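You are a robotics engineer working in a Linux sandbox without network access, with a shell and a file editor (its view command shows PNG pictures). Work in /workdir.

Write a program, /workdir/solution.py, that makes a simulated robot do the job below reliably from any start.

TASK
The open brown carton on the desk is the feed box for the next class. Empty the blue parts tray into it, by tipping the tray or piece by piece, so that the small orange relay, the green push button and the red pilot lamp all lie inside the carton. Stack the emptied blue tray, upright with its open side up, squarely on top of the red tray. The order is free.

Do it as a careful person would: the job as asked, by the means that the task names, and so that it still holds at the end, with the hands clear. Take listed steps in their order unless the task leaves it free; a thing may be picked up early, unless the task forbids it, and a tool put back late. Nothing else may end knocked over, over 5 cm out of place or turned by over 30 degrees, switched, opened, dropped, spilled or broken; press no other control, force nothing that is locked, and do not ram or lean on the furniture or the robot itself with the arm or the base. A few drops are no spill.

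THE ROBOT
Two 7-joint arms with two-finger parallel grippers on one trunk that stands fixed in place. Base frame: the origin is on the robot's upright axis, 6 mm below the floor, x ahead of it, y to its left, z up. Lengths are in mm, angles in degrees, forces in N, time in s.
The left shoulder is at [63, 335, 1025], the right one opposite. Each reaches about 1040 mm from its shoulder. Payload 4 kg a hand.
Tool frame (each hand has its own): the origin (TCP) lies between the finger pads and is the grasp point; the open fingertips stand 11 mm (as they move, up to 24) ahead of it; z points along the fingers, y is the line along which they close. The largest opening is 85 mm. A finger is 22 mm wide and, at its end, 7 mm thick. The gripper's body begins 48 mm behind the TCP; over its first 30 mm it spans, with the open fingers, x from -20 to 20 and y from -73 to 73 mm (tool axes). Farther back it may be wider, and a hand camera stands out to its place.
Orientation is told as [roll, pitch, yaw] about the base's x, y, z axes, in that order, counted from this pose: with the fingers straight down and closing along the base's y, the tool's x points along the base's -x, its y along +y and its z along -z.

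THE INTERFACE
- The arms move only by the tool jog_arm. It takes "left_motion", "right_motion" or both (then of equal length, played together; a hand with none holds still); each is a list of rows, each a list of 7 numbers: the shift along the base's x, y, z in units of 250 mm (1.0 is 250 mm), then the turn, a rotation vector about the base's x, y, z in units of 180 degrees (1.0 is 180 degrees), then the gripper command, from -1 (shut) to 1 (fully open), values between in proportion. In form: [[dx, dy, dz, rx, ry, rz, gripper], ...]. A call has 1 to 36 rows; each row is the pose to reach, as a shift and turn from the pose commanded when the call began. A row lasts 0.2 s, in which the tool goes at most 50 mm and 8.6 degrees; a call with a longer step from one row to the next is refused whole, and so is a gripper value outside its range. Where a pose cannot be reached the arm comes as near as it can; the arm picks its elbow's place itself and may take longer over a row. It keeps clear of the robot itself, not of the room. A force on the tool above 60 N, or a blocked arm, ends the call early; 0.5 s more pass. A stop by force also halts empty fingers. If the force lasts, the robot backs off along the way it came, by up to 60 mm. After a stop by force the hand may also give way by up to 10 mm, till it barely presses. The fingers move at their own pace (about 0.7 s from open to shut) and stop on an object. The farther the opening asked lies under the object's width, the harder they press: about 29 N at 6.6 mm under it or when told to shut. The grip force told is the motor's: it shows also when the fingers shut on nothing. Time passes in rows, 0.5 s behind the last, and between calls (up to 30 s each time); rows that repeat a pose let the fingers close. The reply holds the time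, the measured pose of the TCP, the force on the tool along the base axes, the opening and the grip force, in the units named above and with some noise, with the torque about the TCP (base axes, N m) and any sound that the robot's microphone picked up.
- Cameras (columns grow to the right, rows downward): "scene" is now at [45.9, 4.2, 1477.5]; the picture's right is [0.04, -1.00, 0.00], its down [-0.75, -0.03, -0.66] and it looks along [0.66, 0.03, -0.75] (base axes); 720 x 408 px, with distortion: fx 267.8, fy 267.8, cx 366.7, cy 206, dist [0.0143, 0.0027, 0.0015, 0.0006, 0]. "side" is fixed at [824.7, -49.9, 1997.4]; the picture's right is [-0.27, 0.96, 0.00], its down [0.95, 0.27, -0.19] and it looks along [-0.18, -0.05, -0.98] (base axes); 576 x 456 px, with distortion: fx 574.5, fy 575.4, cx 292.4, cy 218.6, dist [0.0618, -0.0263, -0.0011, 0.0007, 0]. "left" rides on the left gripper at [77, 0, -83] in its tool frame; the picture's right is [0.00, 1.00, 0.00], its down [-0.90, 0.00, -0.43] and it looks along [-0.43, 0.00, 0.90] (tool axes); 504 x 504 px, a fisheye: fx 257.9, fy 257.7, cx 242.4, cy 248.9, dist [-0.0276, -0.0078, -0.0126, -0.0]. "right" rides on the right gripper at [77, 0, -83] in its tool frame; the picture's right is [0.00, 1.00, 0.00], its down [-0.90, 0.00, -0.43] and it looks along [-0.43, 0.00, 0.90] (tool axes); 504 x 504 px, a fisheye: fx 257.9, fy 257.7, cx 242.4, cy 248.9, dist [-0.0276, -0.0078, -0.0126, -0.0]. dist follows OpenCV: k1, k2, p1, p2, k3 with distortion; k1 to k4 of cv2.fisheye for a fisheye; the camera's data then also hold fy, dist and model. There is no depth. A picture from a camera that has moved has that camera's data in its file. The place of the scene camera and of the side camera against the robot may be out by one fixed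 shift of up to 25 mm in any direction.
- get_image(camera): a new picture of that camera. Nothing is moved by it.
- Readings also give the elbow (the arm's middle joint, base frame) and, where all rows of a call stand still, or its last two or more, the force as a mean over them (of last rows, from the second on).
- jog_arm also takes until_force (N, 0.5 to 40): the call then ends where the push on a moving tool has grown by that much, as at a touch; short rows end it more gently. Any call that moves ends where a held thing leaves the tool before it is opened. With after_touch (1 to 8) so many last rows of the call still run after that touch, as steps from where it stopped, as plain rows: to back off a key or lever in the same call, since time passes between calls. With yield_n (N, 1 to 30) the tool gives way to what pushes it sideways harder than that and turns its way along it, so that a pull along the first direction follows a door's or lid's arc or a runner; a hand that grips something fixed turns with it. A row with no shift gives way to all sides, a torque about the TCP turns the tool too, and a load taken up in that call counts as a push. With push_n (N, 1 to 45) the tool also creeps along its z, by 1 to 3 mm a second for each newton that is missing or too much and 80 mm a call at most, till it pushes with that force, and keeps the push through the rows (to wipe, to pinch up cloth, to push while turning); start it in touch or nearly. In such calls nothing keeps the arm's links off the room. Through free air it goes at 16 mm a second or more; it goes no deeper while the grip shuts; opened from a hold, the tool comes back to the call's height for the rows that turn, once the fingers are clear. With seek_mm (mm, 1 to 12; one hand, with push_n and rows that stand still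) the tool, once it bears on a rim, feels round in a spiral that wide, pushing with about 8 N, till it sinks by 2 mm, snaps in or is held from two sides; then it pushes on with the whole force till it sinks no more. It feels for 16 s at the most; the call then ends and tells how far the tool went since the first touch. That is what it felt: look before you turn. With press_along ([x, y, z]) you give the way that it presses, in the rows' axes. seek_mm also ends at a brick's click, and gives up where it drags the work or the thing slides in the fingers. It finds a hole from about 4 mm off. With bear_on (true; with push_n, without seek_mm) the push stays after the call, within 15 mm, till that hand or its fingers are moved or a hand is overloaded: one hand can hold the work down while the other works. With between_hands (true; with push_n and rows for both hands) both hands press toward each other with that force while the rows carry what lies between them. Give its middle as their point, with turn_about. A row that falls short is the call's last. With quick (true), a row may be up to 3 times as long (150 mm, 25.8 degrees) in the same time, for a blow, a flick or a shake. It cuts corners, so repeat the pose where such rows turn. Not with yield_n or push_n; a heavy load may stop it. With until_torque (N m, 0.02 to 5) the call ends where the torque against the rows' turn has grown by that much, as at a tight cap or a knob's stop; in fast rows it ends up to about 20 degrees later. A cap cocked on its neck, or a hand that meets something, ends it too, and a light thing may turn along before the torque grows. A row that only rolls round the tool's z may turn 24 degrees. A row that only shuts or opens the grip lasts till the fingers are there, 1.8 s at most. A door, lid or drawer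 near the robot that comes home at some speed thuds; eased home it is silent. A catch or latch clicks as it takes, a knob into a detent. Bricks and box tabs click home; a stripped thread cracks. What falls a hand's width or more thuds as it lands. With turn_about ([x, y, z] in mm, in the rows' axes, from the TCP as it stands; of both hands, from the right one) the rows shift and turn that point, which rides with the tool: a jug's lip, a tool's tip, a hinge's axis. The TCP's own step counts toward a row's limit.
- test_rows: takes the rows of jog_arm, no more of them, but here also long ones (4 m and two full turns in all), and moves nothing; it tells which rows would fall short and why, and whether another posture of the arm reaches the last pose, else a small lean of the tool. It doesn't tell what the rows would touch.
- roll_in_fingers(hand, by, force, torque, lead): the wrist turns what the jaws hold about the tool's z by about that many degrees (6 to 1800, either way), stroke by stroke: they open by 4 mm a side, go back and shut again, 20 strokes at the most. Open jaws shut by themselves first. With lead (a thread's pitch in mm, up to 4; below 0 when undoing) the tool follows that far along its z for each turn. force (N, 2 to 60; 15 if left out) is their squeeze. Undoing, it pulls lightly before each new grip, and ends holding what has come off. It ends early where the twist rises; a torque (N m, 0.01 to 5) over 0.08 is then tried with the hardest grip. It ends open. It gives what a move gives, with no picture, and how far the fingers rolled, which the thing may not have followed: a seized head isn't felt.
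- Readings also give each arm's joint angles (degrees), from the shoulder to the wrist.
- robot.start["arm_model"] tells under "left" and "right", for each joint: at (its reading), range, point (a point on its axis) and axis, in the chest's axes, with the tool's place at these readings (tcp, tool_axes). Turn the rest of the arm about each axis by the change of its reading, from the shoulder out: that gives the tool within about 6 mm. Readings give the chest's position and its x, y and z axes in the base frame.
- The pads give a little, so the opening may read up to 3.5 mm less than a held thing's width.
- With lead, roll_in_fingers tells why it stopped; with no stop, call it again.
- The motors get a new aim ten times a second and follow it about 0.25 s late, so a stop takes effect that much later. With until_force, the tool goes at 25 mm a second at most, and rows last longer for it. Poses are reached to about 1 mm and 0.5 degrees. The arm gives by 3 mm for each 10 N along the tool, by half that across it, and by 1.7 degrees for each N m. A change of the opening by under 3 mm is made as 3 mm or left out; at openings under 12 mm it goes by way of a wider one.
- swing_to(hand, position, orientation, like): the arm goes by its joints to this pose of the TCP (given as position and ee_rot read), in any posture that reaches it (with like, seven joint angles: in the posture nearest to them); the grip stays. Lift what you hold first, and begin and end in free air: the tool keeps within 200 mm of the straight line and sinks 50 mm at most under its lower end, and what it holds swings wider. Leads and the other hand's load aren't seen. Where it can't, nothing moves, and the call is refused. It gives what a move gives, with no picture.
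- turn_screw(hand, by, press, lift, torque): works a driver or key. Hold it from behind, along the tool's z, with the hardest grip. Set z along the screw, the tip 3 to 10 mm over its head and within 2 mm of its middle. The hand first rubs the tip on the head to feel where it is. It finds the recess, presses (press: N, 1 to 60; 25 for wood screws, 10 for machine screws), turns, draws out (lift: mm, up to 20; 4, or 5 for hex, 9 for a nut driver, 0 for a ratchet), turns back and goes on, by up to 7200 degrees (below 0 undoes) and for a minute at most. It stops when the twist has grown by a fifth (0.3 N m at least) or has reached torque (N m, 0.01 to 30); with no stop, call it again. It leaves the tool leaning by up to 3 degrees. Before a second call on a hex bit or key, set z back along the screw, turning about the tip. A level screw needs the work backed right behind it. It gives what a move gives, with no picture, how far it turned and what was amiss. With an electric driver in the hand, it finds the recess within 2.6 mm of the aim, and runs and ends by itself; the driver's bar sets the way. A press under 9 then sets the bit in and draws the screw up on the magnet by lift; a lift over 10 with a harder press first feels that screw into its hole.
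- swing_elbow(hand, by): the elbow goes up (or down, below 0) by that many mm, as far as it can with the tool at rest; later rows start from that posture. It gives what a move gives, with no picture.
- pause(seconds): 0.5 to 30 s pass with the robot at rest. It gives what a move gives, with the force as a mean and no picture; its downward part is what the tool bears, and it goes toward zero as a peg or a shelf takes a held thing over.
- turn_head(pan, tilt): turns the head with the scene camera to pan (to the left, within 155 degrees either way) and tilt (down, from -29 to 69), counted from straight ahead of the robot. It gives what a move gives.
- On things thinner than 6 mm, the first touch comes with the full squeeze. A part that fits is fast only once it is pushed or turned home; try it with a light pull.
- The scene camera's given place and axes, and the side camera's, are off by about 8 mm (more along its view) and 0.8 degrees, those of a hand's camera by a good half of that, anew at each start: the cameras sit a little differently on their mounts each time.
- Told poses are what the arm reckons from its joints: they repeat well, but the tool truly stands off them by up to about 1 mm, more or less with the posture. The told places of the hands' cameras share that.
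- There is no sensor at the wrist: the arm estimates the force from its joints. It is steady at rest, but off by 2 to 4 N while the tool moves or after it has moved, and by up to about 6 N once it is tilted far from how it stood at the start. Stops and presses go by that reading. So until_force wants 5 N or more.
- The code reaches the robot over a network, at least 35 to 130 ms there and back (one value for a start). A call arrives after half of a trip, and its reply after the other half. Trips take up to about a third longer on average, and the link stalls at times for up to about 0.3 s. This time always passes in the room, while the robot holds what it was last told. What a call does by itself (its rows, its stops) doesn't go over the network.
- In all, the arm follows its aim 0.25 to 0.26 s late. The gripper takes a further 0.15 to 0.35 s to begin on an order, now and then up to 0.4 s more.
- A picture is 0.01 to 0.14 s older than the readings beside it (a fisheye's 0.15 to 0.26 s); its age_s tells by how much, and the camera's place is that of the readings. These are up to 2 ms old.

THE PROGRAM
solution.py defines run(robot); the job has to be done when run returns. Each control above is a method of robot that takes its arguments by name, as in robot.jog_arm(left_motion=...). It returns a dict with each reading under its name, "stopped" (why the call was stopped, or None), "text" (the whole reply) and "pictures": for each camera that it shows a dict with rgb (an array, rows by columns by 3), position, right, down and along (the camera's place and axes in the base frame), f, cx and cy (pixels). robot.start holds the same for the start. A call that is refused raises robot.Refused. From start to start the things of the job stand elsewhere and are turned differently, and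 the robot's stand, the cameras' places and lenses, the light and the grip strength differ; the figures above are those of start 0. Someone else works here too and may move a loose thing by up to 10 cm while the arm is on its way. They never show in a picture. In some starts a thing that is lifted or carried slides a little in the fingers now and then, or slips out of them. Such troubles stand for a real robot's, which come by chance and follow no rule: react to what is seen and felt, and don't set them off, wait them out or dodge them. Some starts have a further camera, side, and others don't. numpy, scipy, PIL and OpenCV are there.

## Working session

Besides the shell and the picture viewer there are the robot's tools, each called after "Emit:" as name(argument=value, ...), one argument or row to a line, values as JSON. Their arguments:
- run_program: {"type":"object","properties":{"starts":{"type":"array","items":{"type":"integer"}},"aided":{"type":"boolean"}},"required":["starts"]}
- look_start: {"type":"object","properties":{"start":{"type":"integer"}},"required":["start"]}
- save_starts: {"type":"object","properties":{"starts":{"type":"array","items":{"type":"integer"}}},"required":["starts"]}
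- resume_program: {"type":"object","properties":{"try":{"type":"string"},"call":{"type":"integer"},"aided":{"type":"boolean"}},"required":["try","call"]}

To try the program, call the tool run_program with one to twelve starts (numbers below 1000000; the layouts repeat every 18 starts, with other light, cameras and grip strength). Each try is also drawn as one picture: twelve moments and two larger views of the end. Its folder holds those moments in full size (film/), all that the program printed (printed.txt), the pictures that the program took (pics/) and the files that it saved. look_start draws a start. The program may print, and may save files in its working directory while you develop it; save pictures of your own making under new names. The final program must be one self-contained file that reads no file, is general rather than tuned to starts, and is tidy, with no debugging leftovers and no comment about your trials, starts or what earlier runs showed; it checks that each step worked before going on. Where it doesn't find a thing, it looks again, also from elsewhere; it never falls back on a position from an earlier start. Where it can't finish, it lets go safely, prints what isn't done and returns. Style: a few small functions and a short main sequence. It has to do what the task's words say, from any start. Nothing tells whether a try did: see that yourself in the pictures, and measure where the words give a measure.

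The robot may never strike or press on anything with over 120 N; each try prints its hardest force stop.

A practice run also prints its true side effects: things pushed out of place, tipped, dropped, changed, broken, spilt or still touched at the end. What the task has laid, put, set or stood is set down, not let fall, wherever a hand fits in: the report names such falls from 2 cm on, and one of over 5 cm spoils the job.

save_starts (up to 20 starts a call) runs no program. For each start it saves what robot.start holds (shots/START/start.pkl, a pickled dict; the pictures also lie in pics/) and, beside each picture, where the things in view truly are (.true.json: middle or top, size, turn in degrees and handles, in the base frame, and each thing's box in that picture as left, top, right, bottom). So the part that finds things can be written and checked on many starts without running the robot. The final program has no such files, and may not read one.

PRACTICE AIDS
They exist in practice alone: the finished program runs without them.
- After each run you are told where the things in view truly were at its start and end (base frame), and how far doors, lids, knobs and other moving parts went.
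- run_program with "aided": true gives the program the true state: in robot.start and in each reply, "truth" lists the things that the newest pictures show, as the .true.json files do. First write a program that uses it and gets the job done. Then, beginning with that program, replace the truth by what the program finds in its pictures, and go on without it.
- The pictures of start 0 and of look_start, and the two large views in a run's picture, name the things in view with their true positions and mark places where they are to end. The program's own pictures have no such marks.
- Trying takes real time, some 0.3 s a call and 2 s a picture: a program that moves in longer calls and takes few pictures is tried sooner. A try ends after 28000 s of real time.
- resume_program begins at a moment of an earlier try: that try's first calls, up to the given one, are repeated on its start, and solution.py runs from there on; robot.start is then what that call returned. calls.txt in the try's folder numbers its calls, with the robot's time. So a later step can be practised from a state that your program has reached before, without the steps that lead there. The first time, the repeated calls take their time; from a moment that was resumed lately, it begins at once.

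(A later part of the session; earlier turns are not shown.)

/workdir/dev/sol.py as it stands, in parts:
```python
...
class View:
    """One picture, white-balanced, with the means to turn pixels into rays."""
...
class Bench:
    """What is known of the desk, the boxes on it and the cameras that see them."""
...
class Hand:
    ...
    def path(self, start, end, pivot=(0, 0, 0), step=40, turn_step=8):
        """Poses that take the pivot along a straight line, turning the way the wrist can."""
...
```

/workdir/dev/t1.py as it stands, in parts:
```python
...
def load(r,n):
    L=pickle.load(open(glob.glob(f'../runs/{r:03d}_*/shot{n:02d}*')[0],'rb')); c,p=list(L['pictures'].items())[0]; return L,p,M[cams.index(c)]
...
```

```bash
cd /workdir/dev; sed -n 400,900p sol.py; cat tail.py
```

```text
                   for span, bend, roll in map(self.posture, tools))

    def path(self, start, end, pivot=(0, 0, 0), step=40, turn_step=8):
        """Poses that take the pivot along a straight line, turning the way the wrist can."""
        (lean0, yaw0), (lean1, yaw1) = lean_and_yaw(start), lean_and_yaw(end)
        turn = self.sign * (self.posture(start)[2] - self.posture(end)[2])
        turn += wrap(yaw1 - yaw0 - turn)
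        a, b = apply(start, pivot), apply(end, pivot)
        count = 1 + int(max(norm(b - a) / step, (abs(turn) + norm(lean1 - lean0)) / turn_step))
        return [offset(np.r_[a + t * (b - a), lean0 + t * (lean1 - lean0)])
                @ pose(turn=aim(yaw0 + t * turn)) @ pose(-np.array(pivot))
                for t in np.arange(1, count + 1) / count]

    def follow(self, tools, **options):
        """Go through the poses and settle; tell whether the hand got there."""
        tools = tools + tools[-1:]
        for first in range(0, len(tools), 36):
            start = tools[first - 1] if first else self.tool
            rows = [np.r_[(tool - start)[:3, 3] / 250,
                          Rotation.from_matrix(tool[:3, :3] @ start[:3, :3].T).as_rotvec() / np.pi,
                          self.asked / 42.5 - 1].tolist() for tool in tools[first:first + 36]]
            self.reply = self.robot.jog_arm(**{f"{self.side}_motion": rows}, **options)
            if self.reply["stopped"]:
                return False
        return apart(self.tool, tools[-1]) < 8

    def move(self, tool):
        return self.follow(self.path(self.tool, tool))

    def feel(self, tool, step=5):
        """Move slowly and stop at a touch."""
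        return self.follow(self.path(self.tool, tool, step=step), until_force=TOUCH)

    def grip(self, opening):
        self.asked = min(opening, 85)
        self.follow([self.tool] * 3)

    def holds(self, least):
        return self.asked == 0 and self.read("opening") > least

    def withdraw(self, bench):
        """Back out along the fingers to the height for travel, or as far as the arm goes."""
        top = backed_to(self.tool, bench.desk + TRAVEL_HEIGHT)
        straight = [tool for tool in self.path(self.tool, top, step=25) if self.slack(tool) > -4]
        self.follow(straight + self.path(([self.tool] + straight)[-1], self.drawn_in(top)))

    def drawn_in(self, tool):
        """The pose, shifted on the level toward the shoulder until the arm is long enough."""
        inward = 5 * unit((self.shoulder - tool[:3, 3]) * (1, 1, 0))
        for _ in range(80):
            span, bend, _ = self.posture(tool)
            if span > 730 or bend > 114:
                tool = shifted(tool, inward)
        return tool

    def park(self):
        self.move(pose((400, 450 * self.sign, 1130), aim(180, 10)))

    def gaze(self, bench, place, back=0, lean=30, spin=180):
        """At the height for travel, put the camera over a place, or by so much short of it."""
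        line = (place - self.shoulder) * (1, 1, 0)
        turn = aim(bearing(line) + spin, lean, bearing(line))
        x, y, _ = place - back * unit(line) - turn @ (77, 0, -83)
        self.move(self.drawn_in(pose((x, y, bench.desk + TRAVEL_HEIGHT), turn)))


# ---------------------------------------------------------------- survey

def glance(bench):
    """Find the three boxes roughly, with the head."""
    bench.boxes.clear()
    for pan in (0, 30, -30):
        bench.robot.turn_head(pan=pan, tilt=42)
        view = View(bench, "scene")
        for name in BOXES.keys() - bench.boxes.keys():
            quality, frame = bench.search(name, [view], rise=30, noise=2)
            if quality > 0.5:
                bench.boxes[name] = frame
        if len(bench.boxes) == len(BOXES):
            middle = np.mean([box[:3, 3] for box in bench.boxes.values()], axis=0)
            bench.desk = middle[2]
            bench.robot.turn_head(pan=float(bearing(middle)), tilt=42)
            return
    raise Unfinished("cannot find the " + " or the ".join(BOXES.keys() - bench.boxes.keys()))


def survey(bench, hands):
    """Look at the boxes from several sides, which also tells how the cameras really sit."""
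    for _ in range(3):
        glance(bench)
        bench.desk += 25
        views = [View(bench, "scene")]
        for hand in hands:
            place = min((box[:3, 3] for box in bench.boxes.values()),
                        key=lambda place: -hand.sign * place[1])
            place = 0.75 * place + 0.25 * bench.boxes["carton"][:3, 3]
            for back, lean, spin in ((130, 5, 90), (230, 45, 270), (40, 25, 180)):
                hand.gaze(bench, place, back, lean, spin * hand.sign)
                views.append(View(bench, hand.side))
            hand.park()
        views.append(View(bench, "scene"))
        for name in BOXES:
            quality, frame = bench.search(name, views[1:-1], rise=50, noise=6)
            if quality > 0.3:
                bench.boxes[name] = frame
        bench.desk = np.mean([box[2, 3] for box in bench.boxes.values()])
        bench.calibrate(views)
        if all(np.mean(misfit(name, bench.boxes[name], [outline]) > 3) < 0.15 for name in BOXES
               for outline in bench.outlines(name, [views[0], views[-1]])):
            bench.find_console(views[1:])
            return
    raise Unfinished("the views of the desk do not agree")


# ---------------------------------------------------------------- parts

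def centre(outline):
    (x, y), _, _ = cv2.minAreaRect(outline[:, :2].astype(np.float32))
    return np.array([x, y, outline[0, 2]])


def find_part(bench, hands, part):
    """Look down on a part: in the tray, else in the carton or round about. Give its outline."""
    for name, spot in (("blue tray", (0, 0)), ("carton", (0, 45)), ("carton", (130, 170)),
                       ("carton", (-130, -170)), ("red tray", (0, 0))):
        hand = hands[name == "red tray"]
        place = apply(bench.boxes[name], (*spot, 0))
        for _ in range(3):
            hand.gaze(bench, place)
            bench.look(hand)
            outline = bench.spot(part, bench.views[-1])
            if outline is None or bench.within("carton", centre(outline)):
                break
            place, last = centre(outline), place
            if norm((place - last)[:2]) < 25:
                break
        if hand is hands[1]:
            hand.park()
        if outline is not None:
            return outline
    return None


def part_grasps(bench, part, outline):
    """Ways to pinch a part across parallel sides, each with its opening and a cost."""
    _, sizes, angle = cv2.minAreaRect(outline[:, :2].astype(np.float32))
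    standing_lamp = part == "lamp" and max(sizes) < 42
    place = centre(outline)
    floor = bench.desk + WALL * bench.within("blue tray", place)
    place[2] = floor + (31 if standing_lamp else 15)
    for turn, pitch, roll in product(range(0, 360, 30 if standing_lamp else 90),
                                     range(-45, 46, 9), range(-18, 19, 6)):
        width = sizes[turn % 180 == 0]
        opening = width + 22
        tool = backed(pose(place, rot("xyz", (roll, pitch, angle + turn)) @ FINGERS_DOWN), 10)
        lowest = apply(tool, corners((11, opening / 2 + 7, 24)))[:, 2].min()
        tool = backed_to(tool, tool[2, 3] + floor + 4 - lowest)
        yield tool, opening, 0.25 * abs(pitch) + 0.9 * abs(roll) + 0.5 * width


def plan_pick(bench, hand, part, outline):
    others = [bench.spot(other, bench.views[-1]) for other in PARTS if other != part]
    points = np.concatenate([bench.obstacles(*BOXES)] + [other + rise * UP for other in others
                                                         for rise in (0, 25) if other is not None])
    plans = []
    for tool, opening, cost in part_grasps(bench, part, outline):
        slack = hand.slack(tool, backed_to(tool, bench.desk + TRAVEL_HEIGHT))
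        gap = clearance(tool, opening, points) if slack > 0 else 0
        if gap > 4:
            plans.append((2 * min(gap, 14) + 0.2 * min(slack, 15) - cost, tool, opening))
    return max(plans, key=lambda plan: plan[0])[1:] if plans else None


def still_there(bench, hand, part, outline):
    if bench.look(hand) > 6:
        return False
    now = bench.spot(part, bench.views[-1])
    if now is None:
        return False
    sight = unit(centre(now) - bench.views[-1].frame[:3, 3])
    return norm(np.cross(centre(now) - centre(outline), sight)) < 11


def pick(bench, hand, part, outline, tool, opening):
    """Take a part, unless something has moved on the way; tell whether it is held."""
    hand.asked = min(opening, 85)
    stages = (backed_to(tool, bench.desk + TRAVEL_HEIGHT), backed(tool, 140), backed(tool, 60))
    if (all(hand.move(stage) and bench.look(hand) < 6 for stage in stages[:2])
            and hand.feel(stages[2]) and still_there(bench, hand, part, outline)
            and (hand.feel(tool) or apart(hand.tool, tool) < 6)):
        hand.grip(0)
        if not hand.holds(15):
            hand.grip(opening)
    hand.withdraw(bench)
    return hand.holds(15)


@lru_cache(None)
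def deepest(yaw, lean, toward):
    """In the carton's frame, the lowest pose to which a hand so turned gets between the flaps."""
    margin, tools = 10, []
    for x, y in product(range(-30, 61, 15), range(10, 51, 4)):
        tool = pose((x, y, CARTON[2]), aim(yaw, lean, toward))
        beside, ahead = hand_gaps(tool, 50, surface("carton"))
        tools.append(backed(tool, margin - ahead[beside < margin].min(initial=90)))
    return min(tools, key=lambda tool: tool[2, 3])


def plan_release(bench, hand):
    carton, tools = bench.boxes["carton"], []
    for angles in product((90, 255, 270, 285), range(8, 57, 8), range(0, 360, 15)):
        if hand.slack(carton @ pose((0, 25, CARTON[2]), aim(*angles))) > -30:
            tool = carton @ deepest(*angles)
            if hand.slack(tool, backed_to(tool, bench.desk + TRAVEL_HEIGHT)) > 0:
                tools.append(tool)
    tips = [apply(tool, (0, 0, 24))[2] - bench.desk for tool in tools]
    return tools[np.argmin(tips)] if tools and min(tips) < CARTON[2] + 25 else None


def stow(bench, hand):
    """Lower the held part into the carton as far as the hand fits, and let it go there."""
    for _ in range(4):
        tool = plan_release(bench, hand)
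        if tool is None or not hand.holds(15):
            break
        stages = ((hand.move, backed_to(tool, bench.desk + TRAVEL_HEIGHT)),
                  (hand.feel, backed_to(tool, bench.desk + 190)), (hand.feel, tool))
        inside = all(go(stage) and bench.look(hand) < 5 and "carton" in bench.seen
                     and hand.holds(15) for go, stage in stages)
        if inside:
            hand.grip(max(50, hand.read("opening") + 12))
        hand.withdraw(bench)
        if inside:
            return True
        bench.look(hand)
    return False


def move_part(bench, hands, part):
    for _ in range(6):
        outline = find_part(bench, hands, part)
        if outline is None:
            raise Unfinished(f"cannot find the {part}")
        if bench.within("carton", centre(outline)):
            return
        for hand in hands:
            plan = plan_pick(bench, hand, part, outline)
            if plan:
                break
        else:
            raise Unfinished(f"no hand gets at the {part}")
        if hand is hands[1]:
            hands[0].park()
        done = pick(bench, hand, part, outline, *plan) and stow(bench, hand)
        if hand.holds(15):
            hand.move(backed_to(plan[0], bench.desk + TRAVEL_HEIGHT))
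            hand.feel(plan[0])
            hand.grip(plan[1])
        hand.withdraw(bench)
        if hand is hands[1]:
            hand.park()
        if done:
            return
    raise Unfinished(f"the {part} is not in the carton")


# ---------------------------------------------------------------- tray

def wall_grips():
    """In the tray's frame, poses that pinch the middle of a wall, leaning along it."""
    for wall, flip, lean in product(range(4), (90, -90), range(-27, 46, 9)):
        rim = pose(turn=rot("z", 90 * wall)) @ pose((TRAY[wall % 2] - WALL / 2, 0, TRAY[2]))
        yield backed(rim @ pose(turn=aim(flip, lean, flip + 180)), -12)


def stack_poses(bench):
    return [bench.boxes["red tray"] @ pose(TRAY[2] * UP, rot("z", turn)) for turn in (0, 180)]


def handover_pose(bench, hand, grip):
    """Between the arms, with the held wall on the holder's side."""
    return pose((590, 0, bench.desk + CARRY_HEIGHT), rot("z", 90 * hand.sign - bearing(grip[:3, 3])))


def carry_route(bench, hand, grip, start, goal):
    """Tool poses that lift the tray, turn it well away from the panel and bring it over a goal."""
    if apart(start, goal) < 50:
        stops = [start, shifted(start, 20 * UP), shifted(goal, 20 * UP)]
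    else:
        high = [shifted(tray, (bench.desk + CARRY_HEIGHT - tray[2, 3]) * UP) for tray in (start, goal)]
        clear = [shifted(tray, -bench.console[:3, 0] * max(0, (inv(bench.console) @ tray)[0, 3] + 200))
                 for tray in high]
        stops = [start, high[0], *clear, high[1]]
    return [tool for a, b in zip(stops, stops[1:])
            for tool in hand.path(a @ grip, b @ grip, inv(grip)[:3, 3], step=25, turn_step=5)]


def rate_carry(bench, hand, grip, start, goal):
    """How roomy and easy it is to take the tray to a goal with this grip; 0 if it cannot be."""
    if hand.slack(start @ grip, goal @ grip) < 0:
        return 0
    route = carry_route(bench, hand, grip, start, goal)
    points = bench.obstacles("carton")
    gap = min(clearance(tray @ grip, 26, points) for tray in (start, goal))
    slack = hand.slack(*route, goal @ grip)
    return (gap > 5 and slack > 0) * (100 + 2 * gap + 0.4 * min(slack, 50) - 0.2 * len(route))


def plan_grip(bench, hands, giver=None):
    """The best hand and grip for stacking or, failing that, for handing the tray over."""
    tray = bench.boxes["blue tray"]
    choices = [(hand, grip) for hand in hands for grip in wall_grips() if hand is not giver
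               and (giver is None or grip[:2, 3] @ unit(inv(giver.load)[:2, 3]) < -60)]
    for direct in (True, False):
        rates = [max(rate_carry(bench, hand, grip, tray, goal) for goal in
                     (stack_poses(bench) if direct else [handover_pose(bench, hand, grip)]))
                 for hand, grip in choices]
        if max(rates) > 0:
            return choices[np.argmax(rates)]
    raise Unfinished("no hand gets at the blue tray")


def take_tray(bench, hand, grip):
    """Pinch the tray's wall, unless something has moved on the way."""
    hand.asked = 26
    tool = bench.boxes["blue tray"] @ grip
    stages = ((hand.move, hand.drawn_in(backed_to(backed(tool, 80), bench.desk + TRAVEL_HEIGHT))),
              (hand.feel, backed(tool, 60)))
    if (all(go(stage) and bench.look(hand) < 6 for go, stage in stages)
            and hand.feel(bench.boxes["blue tray"] @ grip) and bench.look(hand) < 6):
        hand.grip(0)
        if hand.holds(1.5) and not hand.holds(3 * WALL):
            hand.load = inv(grip)
            return True
        hand.grip(26)
    hand.move(backed(hand.tool, 40))
    hand.withdraw(bench)
    return False


def release_tray(bench, hand):
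    hand.grip(26)
    hand.load = None
    hand.move(backed(hand.tool, 60))
    hand.withdraw(bench)


def watch_tray(bench, hand, *watchers):
    """Look again while the tray is held; tell whether it still is and nothing else has moved."""
    before = dict(bench.boxes)
    bench.boxes["blue tray"] = hand.tool @ hand.load
    bench.look(hand, *watchers)
    hand.load = inv(hand.tool) @ bench.boxes["blue tray"]
    return hand.holds(1.5) and all(apart(before[name], bench.boxes[name]) < 10
                                   for name in ("red tray", "carton"))


def set_on_red(bench, hand, watcher, goal):
    """Come down in stages, lining the trays up anew at each; let go once the rim bears it."""
    def over(height):
        seat = min(stack_poses(bench), key=lambda seat: apart(seat, goal))
        return shifted(seat, height * UP) @ inv(hand.load)

    wrist = apply(over(0), (0, 0, -310))
    place = np.array([450, watcher.sign * (300 + max(watcher.sign * np.array([wrist[1], goal[1, 3]]))),
                      bench.desk + TRAVEL_HEIGHT])
    toward = bearing(goal[:3, 3] - place)
    watcher.move(watcher.drawn_in(pose(place, aim(toward + 180, 55, toward))))
    heights = [height for height in (80, 20, 6) if over(height)[2, 3] < hand.tool[2, 3] + 10]
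    if (watch_tray(bench, hand, watcher)
            and all(hand.feel(over(height)) and watch_tray(bench, hand, watcher) for height in heights)):
        hand.feel(over(4))
        hand.feel(over(-6), step=2)
        if abs(hand.tool[2, 3] - over(0)[2, 3]) < 4:
            release_tray(bench, hand)
            bench.look(hand, watcher)
    watcher.park()


def carry_tray(bench, hands, hand):
    """Take the held tray to the red one or, where this hand cannot, give it to the other."""
    other = hands[hand is hands[0]]
    grip, tray = inv(hand.load), hand.tool @ hand.load
    rates = [rate_carry(bench, hand, grip, tray, goal) for goal in stack_poses(bench)]
    goal = stack_poses(bench)[np.argmax(rates)] if max(rates) else handover_pose(bench, hand, grip)
    if not hand.follow(carry_route(bench, hand, grip, tray, goal)):
        return
    if max(rates):
        set_on_red(bench, hand, other, goal)
    else:
        watch_tray(bench, hand)
        if hand.holds(1.5) and take_tray(bench, *plan_grip(bench, hands, hand)):
            release_tray(bench, hand)
            hand.park()


def stacked(bench):
    return ({"blue tray", "red tray"} <= bench.seen
            and min(apart(seat, bench.boxes["blue tray"]) for seat in stack_poses(bench)) < 5)


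def stack_tray(bench, hands):
    for _ in range(12):
        holder = next((hand for hand in hands if hand.load is not None), None)
        if holder is None:
            for hand in hands:
                hand.park()
            bench.look()
            if stacked(bench):
                return
            take_tray(bench, *plan_grip(bench, hands))
        elif holder.holds(1.5):
            carry_tray(bench, hands, holder)
        else:
            release_tray(bench, holder)
    raise Unfinished("the blue tray is not stacked squarely on the red one")


def run(robot):
    bench, hands = Bench(robot), (Hand(robot, "left"), Hand(robot, "right"))
    try:
        for hand in hands:
            hand.park()
        survey(bench, hands)
        for part in PARTS:
            move_part(bench, hands, part)
        stack_tray(bench, hands)
        print("Done: the parts lie in the carton and the blue tray is on the red one.")
    except (Unfinished, robot.Refused) as trouble:
        print(f"Not done: {trouble}")


# ================= development logging =================
import pickle as _pk, time as _tm, traceback as _tb, sys as _sys
_log=open('log.txt','w'); _S={'n':0,'truth':{}, 'calls':0}
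def _p(*a): print(*a,file=_log,flush=True)
def _fmt(T):
    e=Rotation.from_matrix(T[:3,:3]).as_euler('xyz',degrees=True)
    return '(%.1f %.1f %.1f|%.1f %.1f %.1f)'%(*T[:3,3],*e)
def _s(v):
    if isinstance(v,np.ndarray):
        if v.shape==(4,4): return _fmt(v if v[2,2]>0 else v@pose(turn=FINGERS_DOWN))
        if v.ndim==2 and len(v)>4: return 'outline'+str([np.round(x,1).tolist() for x in cv2.minAreaRect(v[:,:2].astype(np.float32))])
        return str(np.round(v,1))
    if isinstance(v,Hand): return v.side
    if isinstance(v,(Bench,)): return ''
    if isinstance(v,View): return 'v%d'%v.n
    if isinstance(v,(tuple,list)): return '' if v and isinstance(v[-1],Hand) else '['+' '.join(map(_s,v))+']'
    if isinstance(v,(float,np.floating)): return '%.2f'%v
    return str(v)
class _Robot:
    def __init__(s,r): s.r=r; s.start=r.start; s.Refused=r.Refused
    def __getattr__(s,name):
        def call(**k):
            L=getattr(s.r,name)(**k); _S['calls']+=1
            if name=='get_image':
                _S['n']+=1; _pk.dump(L,open('v%03d.pkl'%_S['n'],'wb'))
                for t in L.get('truth',[]):
                    if t['name'] in('relay','spare button','pilot lamp','open carton','parts tray'):
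                        key=(t['name'],*t['centre'],t.get('yaw'),t.get('tilt'))
                        if key not in _S['truth']: _S['truth'][key]=1; _p('      TRUE',*key)
            if name=='jog_arm':
                h='left' if 'left_motion' in k else 'right'
                who=[f.name for f in _tb.extract_stack() if f.name not in('call','follow','w','<genexpr>')][-2:]
                _p('   #%d t%.0f'%(_S['calls'],L['clock']),h[0].upper(),'/'.join(who),L[h+'_position'],'o',L[h+'_opening'],'q',[round(x) for x in L[h+'_joint angles']],*(['STOP',L['stopped'][:110],L[h+'_ft_force']] if L['stopped'] else []),*['NOTE %s: %s'%(a,b) for a,b in L.items() if '_' not in a and 'allow' not in a and a not in('stopped','text','clock','pictures','chest position','chest axes','head pan, tilt','truth')])
            return L
        return call
def _wrap(owner,name,after=None):
    f=owner[name] if isinstance(owner,dict) else getattr(owner,name)
    def w(*a,**k):
        t=_tm.process_time(); r=f(*a,**k)
        if after: after(r,*a)
        else: _p(name,*filter(None,map(_s,a)),'->',_s(r),'%.0fs'%(_tm.process_time()-t))
        return r
    if isinstance(owner,dict): owner[name]=w
    else: setattr(owner,name,w)
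def _boxes(r,b,*a):
    vs=getattr(b,'views',[]); out=[]
    for n,T in b.boxes.items():
        o=b.outlines(n,vs) if vs else []
        e=misfit(n,T,o) if o else np.zeros(1)
        out.append('%s%s %d/%.2f/%.2f'%(n[0],_fmt(T),len(e),np.mean(abs(e)<2),np.mean(e>4)))
    _p('  look',_s(vs),_s(r),*sorted(out))
_wrap(View,'__init__',lambda r,v,*a:setattr(v,'n',_S['n']))
_wrap(Bench,'look',_boxes); _wrap(globals(),'glance',_boxes)
_wrap(Bench,'calibrate',lambda r,b,*a:(_boxes(r,b),_p('  mounts',*[_fmt(m) for m in b.mounts.values()])))
_wrap(Bench,'find_console',lambda r,b,*a:_p('  console',_fmt(b.console),'%.0f'%norm(b.console[:2,3])))
for _n in 'survey find_part plan_pick still_there pick plan_release stow plan_grip take_tray set_on_red stacked drag_part'.split():
    if _n in globals(): _wrap(globals(),_n)
_run=run
def run(robot):
    print('\n'*3000)
    _run(_Robot(robot))
    _p('cpu',_tm.process_time())
```

```bash
cd /workdir/runs/009_start0; wc log.txt; cut -c1-260 log.txt | head -150
```

```text
  172  2847 18170 log.txt
   #1 t6 L park/move [399.1, 450.7, 1130.2] o 85.1 q [1, -1, 23, 93, -3, 79, 23]
   #2 t11 R park/move [400.1, -450.4, 1130.2] o 85.1 q [-2, -1, 20, 93, -4, 79, 23]
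      TRUE relay 744.0 101.0 831.0 -6.0 91
      TRUE open carton 704.0 -119.0 914.0 92.0 0
      TRUE spare button 752.0 189.0 841.0 -6.0 0
      TRUE pilot lamp 759.0 258.0 843.0 -6.0 0
      TRUE parts tray 752.0 189.0 851.0 84.0 0
      TRUE parts tray 708.0 -448.0 851.0 -178.0 0
  look [] None b(761.0 185.1 794.0|-0.0 -0.0 84.7) 1/1.00/0.00 c(701.1 -128.3 807.0|-0.0 0.0 90.6) 1/1.00/0.00 r(707.6 -459.2 802.0|0.0 -0.0 2.1) 1/1.00/0.00
   #7 t18 L gaze/move [653.8, 216.7, 1090.2] o 85.1 q [11, 39, 2, 42, -2, 94, 98]
   #9 t25 L gaze/move [559.1, 86.7, 1091.8] o 85.1 q [68, 8, 43, 108, 4, 21, -103]
   #11 t28 L gaze/move [675.8, 130.6, 1090.3] o 85.1 q [25, 29, 14, 65, -10, 62, 6]
   #13 t32 L park/move [399.3, 449.9, 1130.3] o 85.1 q [5, -2, 27, 94, -3, 78, 22]
   #14 t35 R gaze/move [578.2, -444.7, 1090.7] o 85.1 q [-7, 27, 10, 63, -6, 86, 103]
   #16 t41 R gaze/move [540.0, -286.8, 1090.6] o 85.1 q [27, -2, 14, 118, 31, 24, -130]
   #18 t45 R gaze/move [632.1, -370.6, 1091.3] o 85.1 q [0, 18, 6, 82, -3, 55, 2]
   #20 t48 R park/move [399.6, -450.1, 1130.5] o 85.1 q [-12, -1, 11, 93, -4, 79, 23]
  look [] None b(754.8 189.4 811.1|-0.0 -0.0 84.3) 1/1.00/0.00 c(705.5 -119.6 811.1|0.0 0.0 91.3) 1/1.00/0.00 r(707.6 -448.9 811.1|-0.0 0.0 1.7) 1/1.00/0.00
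  mounts (-10.5 0.7 -6.6|0.4 0.1 0.1) (-1.1 3.7 -2.4|-0.1 -0.3 -0.0) (-2.4 -1.2 3.2|-0.2 0.4 0.2)
  console (962.7 -101.2 811.1|0.0 0.0 -6.0) 968
survey -> None 10s
   #22 t59 L gaze/move [729.7, 193.7, 1076.1] o 85.1 q [21, 31, 17, 67, -13, 53, 8]
  look [v10 v11] 2.07 b(754.6 190.9 810.2|0.3 0.0 84.2) 377/0.93/0.00 c(705.4 -119.3 811.1|0.0 0.0 91.4) 382/0.91/0.00 r(707.2 -449.4 811.1|-0.0 -0.0 1.7) 247/0.88/0.00
   #25 t60 L gaze/move [737.4, 269.7, 1075.8] o 85.1 q [15, 31, 18, 68, -14, 53, 9]
  look [v12 v13] 1.61 b(754.6 190.3 810.4|0.1 -0.3 84.3) 380/0.92/0.00 c(705.7 -119.8 811.1|0.0 0.0 91.4) 354/0.94/0.00 r(707.6 -449.2 811.1|-0.0 -0.0 1.7) 211/0.86/0.00
find_part lamp -> outline[[760.4, 259.4], [27.7, 26.3], 84.7] 1s
plan_pick left lamp outline[[760.4, 259.4], [27.7, 26.3], 84.7] -> [(758.6 256.9 855.6|0.0 -18.0 54.7) 49.67] 0s
   #28 t66 L pick/move [717.4, 197.6, 1076.4] o 49.3 q [20, 54, 3, 18, 16, 102, 111]
  look [v14 v15] 2.41 b(754.9 189.0 810.1|0.4 0.1 84.1) 509/0.95/0.00 c(705.4 -120.6 811.1|0.0 0.0 91.4) 340/0.93/0.00 r(707.6 -449.3 811.1|-0.0 -0.0 1.7) 213/0.85/0.00
   #31 t68 L pick/move [733.2, 222.2, 989.0] o 49.3 q [18, 52, 4, 38, 14, 84, 109]
  look [v16 v17] 3.31 b(753.8 189.2 812.1|0.0 0.3 84.1) 421/0.94/0.00 c(706.0 -120.0 811.1|-0.0 0.0 91.3) 220/0.94/0.00 r(707.6 -449.3 811.1|-0.0 -0.0 1.7) 211/0.86/0.00
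   #34 t72 L pick/feel [747.9, 241.1, 912.6] o 49.3 q [16, 55, 4, 45, 14, 73, 108]
  look [v18 v19] 1.46 b(754.0 189.5 812.7|-0.3 0.1 84.1) 207/0.90/0.00 c(706.1 -119.9 811.1|-0.0 0.0 91.3) 221/0.95/0.00 r(707.6 -449.3 811.1|-0.0 -0.0 1.7) 212/0.86/0.00
still_there left lamp outline[[760.4, 259.4], [27.7, 26.3], 84.7] -> False 0s
   #37 t75 L pick/withdraw [717.8, 198.7, 1076.5] o 49.3 q [20, 54, 4, 18, 14, 102, 112]
pick left lamp outline[[760.4, 259.4], [27.7, 26.3], 84.7] (758.6 256.9 855.6|0.0 -18.0 54.7) 49.67 -> False 1s
   #38 t76 L move_part/withdraw [717.8, 198.7, 1076.2] o 49.3 q [20, 54, 4, 18, 14, 102, 112]
   #39 t80 L gaze/move [729.4, 194.2, 1076.5] o 49.3 q [21, 31, 17, 67, -13, 54, 8]
  look [v20 v21] 3.74 b(754.8 190.7 810.1|0.2 0.1 84.1) 386/0.95/0.00 c(705.5 -119.4 811.1|-0.0 0.0 91.3) 383/0.91/0.00 r(707.2 -449.4 811.1|-0.0 -0.0 1.7) 249/0.88/0.00
   #42 t82 L gaze/move [738.8, 267.0, 1075.3] o 49.3 q [15, 31, 18, 68, -14, 53, 9]
  look [v22 v23] 2.06 b(754.3 190.9 810.3|0.0 -0.4 84.4) 372/0.94/0.00 c(705.6 -119.5 811.1|-0.0 0.0 91.4) 356/0.92/0.00 r(707.6 -449.3 811.1|-0.0 -0.0 1.7) 211/0.86/0.00
find_part lamp -> outline[[760.4, 260.4], [26.2, 26.3], 84.5] 1s
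plan_pick left lamp outline[[760.4, 260.4], [26.2, 26.3], 84.5] -> [(758.6 257.9 855.6|0.0 18.0 -125.5) 48.23] 0s
   #45 t86 L pick/move [716.9, 199.5, 1076.5] o 49.3 q [25, 53, 35, 22, -12, 100, -62]
  look [v24 v25] 5.05 b(751.9 189.4 812.4|0.5 0.1 84.2) 378/0.85/0.00 c(706.0 -119.9 811.1|-0.0 0.0 91.3) 221/0.90/0.00 r(707.6 -449.3 811.1|-0.0 -0.0 1.7) 213/0.85/0.00
   #48 t88 L pick/move [733.3, 223.2, 988.6] o 49.3 q [27, 53, 34, 39, -11, 84, -61]
  look [v26 v27] 1.76 b(751.0 189.2 812.9|0.7 0.5 84.2) 354/0.91/0.00 c(706.1 -120.0 811.1|-0.0 0.0 91.3) 220/0.93/0.00 r(707.6 -449.3 811.1|-0.0 -0.0 1.7) 212/0.86/0.00
   #51 t92 L pick/feel [748.0, 242.7, 913.0] o 49.3 q [26, 57, 35, 46, -13, 73, -60]
  look [v28 v29] 1.89 b(751.1 189.5 813.0|1.1 0.0 84.4) 328/0.86/0.00 c(706.1 -119.9 811.1|-0.0 0.0 91.3) 222/0.94/0.00 r(707.7 -449.3 811.1|-0.0 -0.0 1.7) 212/0.86/0.00
still_there left lamp outline[[760.4, 260.4], [26.2, 26.3], 84.5] -> True 0s
   #54 t96 L pick/feel [758.7, 257.5, 855.8] o 49.3 q [25, 61, 34, 50, -14, 66, -59]
   #55 t98 L pick/grip [758.7, 257.6, 855.8] o 28.3 q [25, 61, 34, 50, -14, 66, -59]
   #56 t101 L pick/withdraw [715.4, 198.9, 1075.6] o 28.3 q [26, 53, 35, 23, -11, 100, -63]
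pick left lamp outline[[760.4, 260.4], [26.2, 26.3], 84.5] (758.6 257.9 855.6|0.0 18.0 -125.5) 48.23 -> True 1s
plan_release left -> (681.6 -111.9 926.2|-24.0 -0.0 16.3) 6s
   #57 t114 L stow/move [663.2, -48.1, 1075.4] o 28.3 q [22, 48, -7, 32, -12, 83, 137]
      TRUE pilot lamp 668.0 -52.0 1065.0 139.0 30
  look [v30 v31] 6.00 b(754.6 189.3 810.8|0.8 -0.5 84.8) 359/0.79/0.00 c(705.7 -121.2 811.1|-0.0 0.0 91.3) 362/0.88/0.03 r(708.3 -452.4 811.1|-0.0 -0.0 2.2) 413/0.74/0.00
   #60 t116 L stow/withdraw [663.2, -48.0, 1077.1] o 28.3 q [22, 48, -7, 32, -12, 84, 137]
      TRUE pilot lamp 668.0 -52.0 1066.0 139.0 30
  look [v32 v33] 2.88 b(756.2 189.7 809.3|0.5 -0.7 84.9) 357/0.76/0.00 c(705.3 -121.4 811.1|-0.0 0.0 91.3) 371/0.88/0.02 r(707.8 -451.4 811.1|-0.0 -0.0 2.2) 419/0.74/0.00
plan_release left -> (680.8 -113.4 926.2|-24.0 -0.0 16.3) 0s
   #63 t117 L stow/move [662.3, -49.0, 1076.4] o 28.3 q [22, 48, -7, 32, -12, 84, 137]
      TRUE pilot lamp 666.0 -53.0 1065.0 139.0 30
  look [v34 v35] 1.67 b(757.1 190.0 808.6|0.4 -0.9 84.9) 358/0.77/0.00 c(705.3 -121.4 811.1|-0.0 0.0 91.2) 371/0.88/0.01 r(707.7 -451.6 811.1|-0.0 -0.0 2.2) 416/0.75/0.00
   #66 t122 L stow/feel [671.1, -81.4, 1001.3] o 28.3 q [25, 52, -5, 39, -14, 73, 138]
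      TRUE pilot lamp 675.0 -85.0 990.0 139.0 30
  look [v36 v37] 3.82 b(758.3 191.1 807.7|0.2 -0.5 84.5) 330/0.83/0.00 c(705.9 -120.4 811.1|-0.0 0.0 91.0) 338/0.87/0.04 r(708.2 -453.3 811.1|-0.0 -0.0 2.4) 427/0.81/0.00
   #69 t126 L stow/feel [681.0, -113.8, 925.3] o 28.3 q [27, 58, -6, 40, -13, 65, 138]
      TRUE pilot lamp 685.0 -117.0 914.0 139.0 30
  look [v38 v39] 2.85 b(758.6 192.2 807.5|-0.1 -0.8 84.9) 228/0.73/0.00 c(706.1 -120.1 811.1|-0.0 0.0 91.1) 210/0.83/0.04 r(709.1 -453.1 811.1|-0.0 -0.0 3.1) 329/0.71/0.00
   #72 t128 L stow/grip [681.0, -113.7, 925.6] o 50.1 q [27, 58, -5, 39, -13, 66, 138]
   #73 t131 L stow/withdraw [661.3, -50.2, 1076.3] o 50.1 q [23, 48, -7, 32, -12, 83, 137]
stow left -> True 8s
   #74 t132 L move_part/withdraw [661.4, -50.2, 1076.2] o 50.1 q [23, 48, -7, 32, -12, 83, 137]
   #75 t137 L gaze/move [733.8, 197.4, 1076.4] o 50.1 q [27, 33, 31, 67, -23, 55, 15]
      TRUE pilot lamp 693.0 -148.0 834.0 -169.0 85
  look [v40 v41] 7.76 b(755.2 190.9 809.6|-0.0 -0.3 84.4) 385/0.94/0.00 c(705.5 -119.3 811.1|-0.0 0.0 91.3) 382/0.91/0.00 r(707.4 -449.4 811.1|-0.0 -0.0 1.8) 246/0.88/0.00
find_part button -> outline[[753.7, 190.5], [22.2, 22.2], 78.8] 0s
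plan_pick left button outline[[753.7, 190.5], [22.2, 22.2], 78.8] -> [(751.4 191.0 844.5|0.0 9.0 168.8) 44.16] 0s
   #78 t140 L pick/move [715.8, 198.3, 1075.7] o 44.0 q [16, 49, 20, 27, -16, 96, 4]
  look [v42 v43] 2.45 b(754.1 190.2 810.4|-0.4 -0.1 84.3) 428/0.96/0.00 c(705.1 -119.6 811.1|-0.0 0.0 91.2) 378/0.85/0.00 r(707.6 -449.3 811.1|-0.0 -0.0 1.7) 212/0.86/0.00
   #81 t141 L pick/move [729.6, 195.1, 982.1] o 44.0 q [18, 50, 19, 42, -15, 80, 6]
  look [v44 v45] 1.89 b(753.7 190.5 811.4|-0.0 -0.1 84.3) 411/0.94/0.00 c(704.5 -120.1 811.1|-0.0 0.0 91.7) 351/0.91/0.00 r(707.5 -449.3 811.1|-0.0 -0.0 1.7) 213/0.85/0.00
   #84 t146 L pick/feel [742.3, 192.1, 904.8] o 44.0 q [18, 54, 18, 49, -16, 70, 7]
      TRUE spare button 711.0 227.0 841.0 -6.0 0
  look [v46 v47] 2.27 b(752.7 189.8 812.2|0.1 -0.4 84.4) 328/0.93/0.00 c(704.6 -119.3 811.1|-0.0 0.0 91.8) 257/0.89/0.00 r(707.5 -449.3 811.1|-0.0 -0.0 1.7) 212/0.86/0.00
still_there left button outline[[753.7, 190.5], [22.2, 22.2], 78.8] -> False 0s
   #87 t149 L pick/withdraw [714.4, 197.9, 1075.8] o 44.0 q [16, 48, 17, 29, -14, 95, 4]
pick left button outline[[753.7, 190.5], [22.2, 22.2], 78.8] (751.4 191.0 844.5|0.0 9.0 168.8) 44.16 -> False 1s
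   #88 t150 L move_part/withdraw [714.4, 197.9, 1075.8] o 44.0 q [16, 48, 17, 29, -14, 95, 4]
   #89 t151 L gaze/move [728.0, 194.7, 1076.2] o 44.0 q [29, 33, 32, 68, -25, 55, 15]
  look [v48 v49] 3.94 b(754.7 190.5 810.3|0.3 -0.1 84.2) 387/0.94/0.00 c(705.4 -119.5 811.1|-0.0 0.0 91.4) 384/0.92/0.00 r(707.1 -449.3 811.1|-0.0 -0.0 1.8) 248/0.88/0.00
   #92 t153 L gaze/move [685.9, 231.9, 1076.5] o 44.0 q [30, 26, 34, 79, -22, 50, 16]
  look [v50 v51] 1.05 b(755.2 190.3 809.8|0.2 -0.2 84.3) 398/0.94/0.00 c(705.1 -119.9 811.1|-0.0 0.0 91.4) 371/0.93/0.01 r(707.5 -449.3 811.1|-0.0 -0.0 1.7) 213/0.86/0.00
find_part button -> outline[[713.1, 228.4], [20.8, 20.8], 81.0] 1s
plan_pick left button outline[[713.1, 228.4], [20.8, 20.8], 81.0] -> [(710.9 228.8 844.5|0.0 9.0 171.0) 42.79] 0s
   #95 t155 L pick/move [675.0, 234.5, 1075.9] o 44.0 q [17, 39, 21, 47, -14, 87, 7]
  look [v52 v53] 1.31 b(754.2 190.0 810.0|0.1 -0.2 84.3) 481/0.95/0.00 c(704.7 -119.9 811.1|-0.0 0.0 91.6) 367/0.90/0.00 r(707.6 -449.2 811.1|-0.0 -0.0 1.7) 212/0.86/0.00
   #98 t157 L pick/move [688.3, 232.6, 982.9] o 44.0 q [18, 42, 20, 59, -15, 72, 8]
  look [v54 v55] 2.38 b(753.2 190.3 811.5|-0.0 -0.1 84.2) 415/0.92/0.00 c(704.8 -120.2 811.1|-0.0 0.0 91.7) 343/0.90/0.00 r(707.6 -449.2 811.1|-0.0 -0.0 1.7) 212/0.86/0.00
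   #101 t161 L pick/feel [702.7, 230.6, 903.8] o 44.0 q [17, 47, 18, 63, -16, 63, 10]
  look [v56 v57] 2.24 b(752.8 190.2 812.5|0.1 -0.3 84.5) 262/0.92/0.00 c(706.0 -120.0 811.1|-0.0 0.0 91.3) 220/0.95/0.00 r(707.6 -449.3 811.1|-0.0 -0.0 1.7) 212/0.86/0.00
still_there left button outline[[713.1, 228.4], [20.8, 20.8], 81.0] -> False 0s
   #104 t164 L pick/withdraw [675.0, 234.9, 1076.5] o 44.0 q [17, 39, 21, 47, -14, 87, 7]
pick left button outline[[713.1, 228.4], [20.8, 20.8], 81.0] (710.9 228.8 844.5|0.0 9.0 171.0) 42.79 -> False 1s
   #105 t165 L move_part/withdraw [675.0, 234.9, 1076.3] o 44.0 q [17, 39, 21, 47, -14, 87, 7]
   #106 t167 L gaze/move [727.8, 195.2, 1075.8] o 44.0 q [23, 31, 22, 68, -17, 54, 11]
  look [v58 v59] 4.01 b(754.6 190.6 810.2|0.3 -0.1 84.2) 386/0.95/0.00 c(705.5 -119.4 811.1|-0.0 0.0 91.4) 382/0.91/0.00 r(707.4 -449.3 811.1|-0.0 -0.0 1.7) 249/0.88/0.00
   #109 t168 L gaze/move [685.9, 233.2, 1076.2] o 44.0 q [24, 24, 23, 79, -16, 49, 11]
  look [v60 v61] 1.46 b(755.7 190.6 809.6|0.2 -0.1 84.3) 396/0.95/0.00 c(705.5 -119.7 811.1|-0.0 0.0 91.3) 371/0.95/0.01 r(707.6 -449.1 811.1|-0.0 -0.0 1.7) 212/0.86/0.00
find_part button -> outline[[713.6, 228.2], [22.2, 22.2], 81.3] 1s
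plan_pick left button outline[[713.6, 228.2], [22.2, 22.2], 81.3] -> [(711.4 228.6 844.5|0.0 9.0 171.3) 44.15] 0s
   #112 t170 L pick/move [675.6, 233.9, 1075.8] o 44.0 q [14, 39, 12, 47, -8, 87, 4]
  look [v62 v63] 1.81 b(754.3 190.0 810.2|0.1 -0.2 84.3) 477/0.95/0.00 c(704.7 -119.9 811.1|-0.0 0.0 91.5) 368/0.91/0.00 r(707.6 -449.3 811.1|-0.0 -0.0 1.7) 211/0.86/0.00
   #115 t172 L pick/move [689.8, 231.6, 983.0] o 44.0 q [14, 42, 11, 58, -8, 72, 5]
  look [v64 v65] 2.40 b(753.0 190.5 811.5|0.0 -0.2 84.3) 417/0.91/0.00 c(704.8 -120.1 811.1|-0.0 0.0 91.7) 346/0.87/0.00 r(707.6 -449.3 811.1|-0.0 -0.0 1.7) 211/0.86/0.00
   #118 t177 L pick/feel [701.3, 229.8, 903.4] o 44.0 q [14, 46, 11, 64, -9, 62, 5]
  look [v66 v67] 2.11 b(752.9 190.0 812.7|0.1 -0.3 84.5) 262/0.92/0.01 c(705.9 -120.0 811.1|-0.0 0.0 91.3) 220/0.95/0.00 r(707.6 -449.3 811.1|-0.0 -0.0 1.7) 212/0.86/0.00
still_there left button outline[[713.6, 228.2], [22.2, 22.2], 81.3] -> False 0s
   #121 t180 L pick/withdraw [674.7, 234.1, 1076.5] o 44.0 q [13, 38, 11, 47, -7, 86, 4]
pick left button outline[[713.6, 228.2], [22.2, 22.2], 81.3] (711.4 228.6 844.5|0.0 9.0 171.3) 44.15 -> False 1s
   #122 t181 L move_part/withdraw [674.7, 234.1, 1076.1] o 44.0 q [13, 38, 11, 47, -7, 86, 4]
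   #123 t182 L gaze/move [728.4, 195.3, 1075.7] o 44.0 q [18, 31, 12, 68, -10, 52, 6]
  look [v68 v69] 3.98 b(754.5 190.1 810.6|0.3 -0.0 84.2) 351/0.94/0.00 c(705.4 -119.8 811.1|-0.0 0.0 91.3) 383/0.91/0.00 r(707.2 -449.4 811.1|-0.0 -0.0 1.7) 249/0.88/0.00
   #126 t184 L gaze/move [685.0, 231.5, 1076.8] o 44.0 q [17, 24, 13, 78, -9, 49, 6]
  look [v70 v71] 1.08 b(755.1 190.4 809.9|0.3 -0.1 84.1) 398/0.95/0.00 c(705.1 -119.8 811.1|-0.0 0.0 91.4) 372/0.92/0.01 r(707.6 -449.2 811.1|-0.0 -0.0 1.7) 213/0.86/0.00
find_part button -> outline[[713.0, 229.2], [22.2, 22.2], 81.0] 1s
plan_pick left button outline[[713.0, 229.2], [22.2, 22.2], 81.0] -> [(710.8 229.6 844.5|0.0 9.0 171.0) 44.20] 0s
   #129 t186 L pick/move [675.4, 235.8, 1076.8] o 44.0 q [14, 38, 13, 47, -9, 86, 4]
  look [v72 v73] 2.07 b(754.1 190.1 810.1|-0.0 -0.2 84.3) 478/0.95/0.00 c(704.3 -119.8 811.1|-0.0 0.0 91.6) 367/0.90/0.00 r(707.5 -449.3 811.1|0.0 -0.0 1.6) 211/0.86/0.00
   #132 t187 L pick/move [688.8, 232.2, 982.6] o 44.0 q [14, 41, 12, 59, -9, 72, 6]
  look [v74 v75] 1.94 b(753.2 190.4 811.4|0.0 -0.1 84.2) 418/0.92/0.00 c(704.7 -120.2 811.1|-0.0 0.0 91.7) 344/0.90/0.00 r(707.6 -449.3 811.1|0.0 -0.0 1.7) 212/0.86/0.00
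   #135 t192 L pick/feel [701.6, 231.6, 903.1] o 44.0 q [14, 46, 11, 64, -10, 62, 7]
  look [v76 v77] 2.31 b(752.7 190.3 812.7|0.1 -0.3 84.5) 261/0.92/0.00 c(706.0 -120.0 811.1|-0.0 0.0 91.3) 220/0.95/0.00 r(707.6 -449.3 811.1|0.0 -0.0 1.7) 212/0.86/0.00
still_there left button outline[[713.0, 229.2], [22.2, 22.2], 81.0] -> False 0s
   #138 t195 L pick/withdraw [674.2, 236.7, 1076.8] o 44.0 q [14, 38, 14, 48, -10, 86, 6]
pick left button outline[[713.0, 229.2], [22.2, 22.2], 81.0] (710.8 229.6 844.5|0.0 9.0 171.0) 44.20 -> False 1s
   #139 t196 L move_part/withdraw [674.2, 236.7, 1076.6] o 44.0 q [14, 38, 14, 48, -10, 86, 6]
   #140 t197 L gaze/move [728.3, 195.4, 1075.4] o 44.0 q [20, 31, 15, 68, -11, 52, 7]
  look [v78 v79] 4.15 b(754.7 190.5 810.4|0.3 -0.1 84.2) 385/0.94/0.00 c(705.5 -119.5 811.1|-0.0 0.0 91.4) 383/0.91/0.00 r(707.3 -449.4 811.1|0.0 -0.0 1.7) 246/0.88/0.00
   #143 t199 L gaze/move [686.1, 232.8, 1077.2] o 44.0 q [19, 24, 16, 78, -10, 49, 7]
  look [v80 v81] 1.57 b(755.5 190.5 809.5|0.2 -0.2 84.3) 397/0.94/0.00 c(705.4 -119.6 811.1|-0.0 0.0 91.4) 371/0.92/0.01 r(707.6 -449.3 811.1|0.0 -0.0 1.7) 212/0.86/0.00
find_part button -> outline[[713.1, 228.3], [22.2, 22.2], 81.3] 1s
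plan_pick left button outline[[713.1, 228.3], [22.2, 22.2], 81.3] -> [(710.9 228.7 844.5|0.0 9.0 171.3) 44.18] 0s
   #146 t201 L pick/move [675.5, 233.9, 1075.8] o 44.0 q [14, 38, 12, 47, -8, 86, 4]
  look [v82 v83] 1.83 b(754.1 190.1 810.1|0.1 -0.2 84.3) 473/0.95/0.00 c(704.7 -119.9 811.1|-0.0 0.0 91.6) 368/0.91/0.00 r(707.6 -449.3 811.1|0.0 -0.0 1.7) 211/0.86/0.00
   #149 t203 L pick/move [689.1, 232.2, 982.2] o 44.0 q [14, 42, 11, 58, -8, 72, 5]
  look [v84 v85] 2.09 b(753.3 190.3 811.4|-0.1 -0.1 84.3) 415/0.92/0.00 c(704.8 -120.3 811.1|-0.0 0.0 91.7) 345/0.91/0.00 r(707.6 -449.3 811.1|0.0 -0.0 1.7) 212/0.86/0.00
   #152 t207 L pick/feel [701.1, 230.2, 903.6] o 44.0 q [14, 46, 10, 64, -9, 61, 5]
```

```bash
cd /workdir/dev; cat mont.py; cat > lib.py <<'E'
import sys,pickle,glob,os
sys.path.insert(0,'/workdir/dev')
import numpy as np, cv2
import sol
from sol import *
class Fake:
    def __init__(s): s.L=None
    def get_image(s,camera): return s.L
def view(b,run,n):
    L=pickle.load(open(f'{run}/v{n:03d}.pkl','rb')); b.robot.L=L
    cam=list(L['pictures'])[0]; v=View(b,cam); v.L=L; v.raw=L['pictures'][cam]['rgb']; v.n=n; return v
def rundir(n): return glob.glob(f'/workdir/runs/{int(n):03d}_*')[0]
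def fmt(T):
    e=Rotation.from_matrix(T[:3,:3]).as_euler('xyz',degrees=True)
    return '(%.1f %.1f %.1f|%.2f %.2f %.2f)'%(*T[:3,3],*e)
def sheet(ims,cols,path='/workdir/pics/e1.png',scale=1):
    h=max(i.shape[0] for i in ims); w=max(i.shape[1] for i in ims)
    rows=-(-len(ims)//cols); S=np.zeros((rows*h,cols*w,3),np.uint8)
    for k,i in enumerate(ims): S[k//cols*h:k//cols*h+i.shape[0],k%cols*w:k%cols*w+i.shape[1]]=i
    if scale!=1: S=cv2.resize(S,None,fx=scale,fy=scale,interpolation=cv2.INTER_AREA if scale<1 else cv2.INTER_CUBIC)
    cv2.imwrite(path,S[...,::-1])
E
cat > show.py <<'E'
from lib import *
run=rundir(sys.argv[1]); cols=int(sys.argv[2]); b=Bench(Fake())
ims=[]
for n in sys.argv[3:]:
    im=view(b,run,int(n)).raw.copy(); cv2.putText(im,n,(5,22),0,0.7,(255,255,0),2); ims.append(im)
sheet(ims,cols,scale=float(os.environ.get('S',1)))
E
python show.py 9 3 19 29 41 57 51 47
```

```text
import sys
from PIL import Image
fs=sys.argv[2:]; n=int(sys.argv[1])
M=Image.new('RGB',(504*n,420*((len(fs)+n-1)//n)))
for j,f in enumerate(fs):
    im=Image.open(f); x=(im.size[0]-504)//2
    M.paste(im.crop((x,0,x+504,420)),(j%n*504,j//n*420))
M.save('/workdir/pics/e1.png')
```

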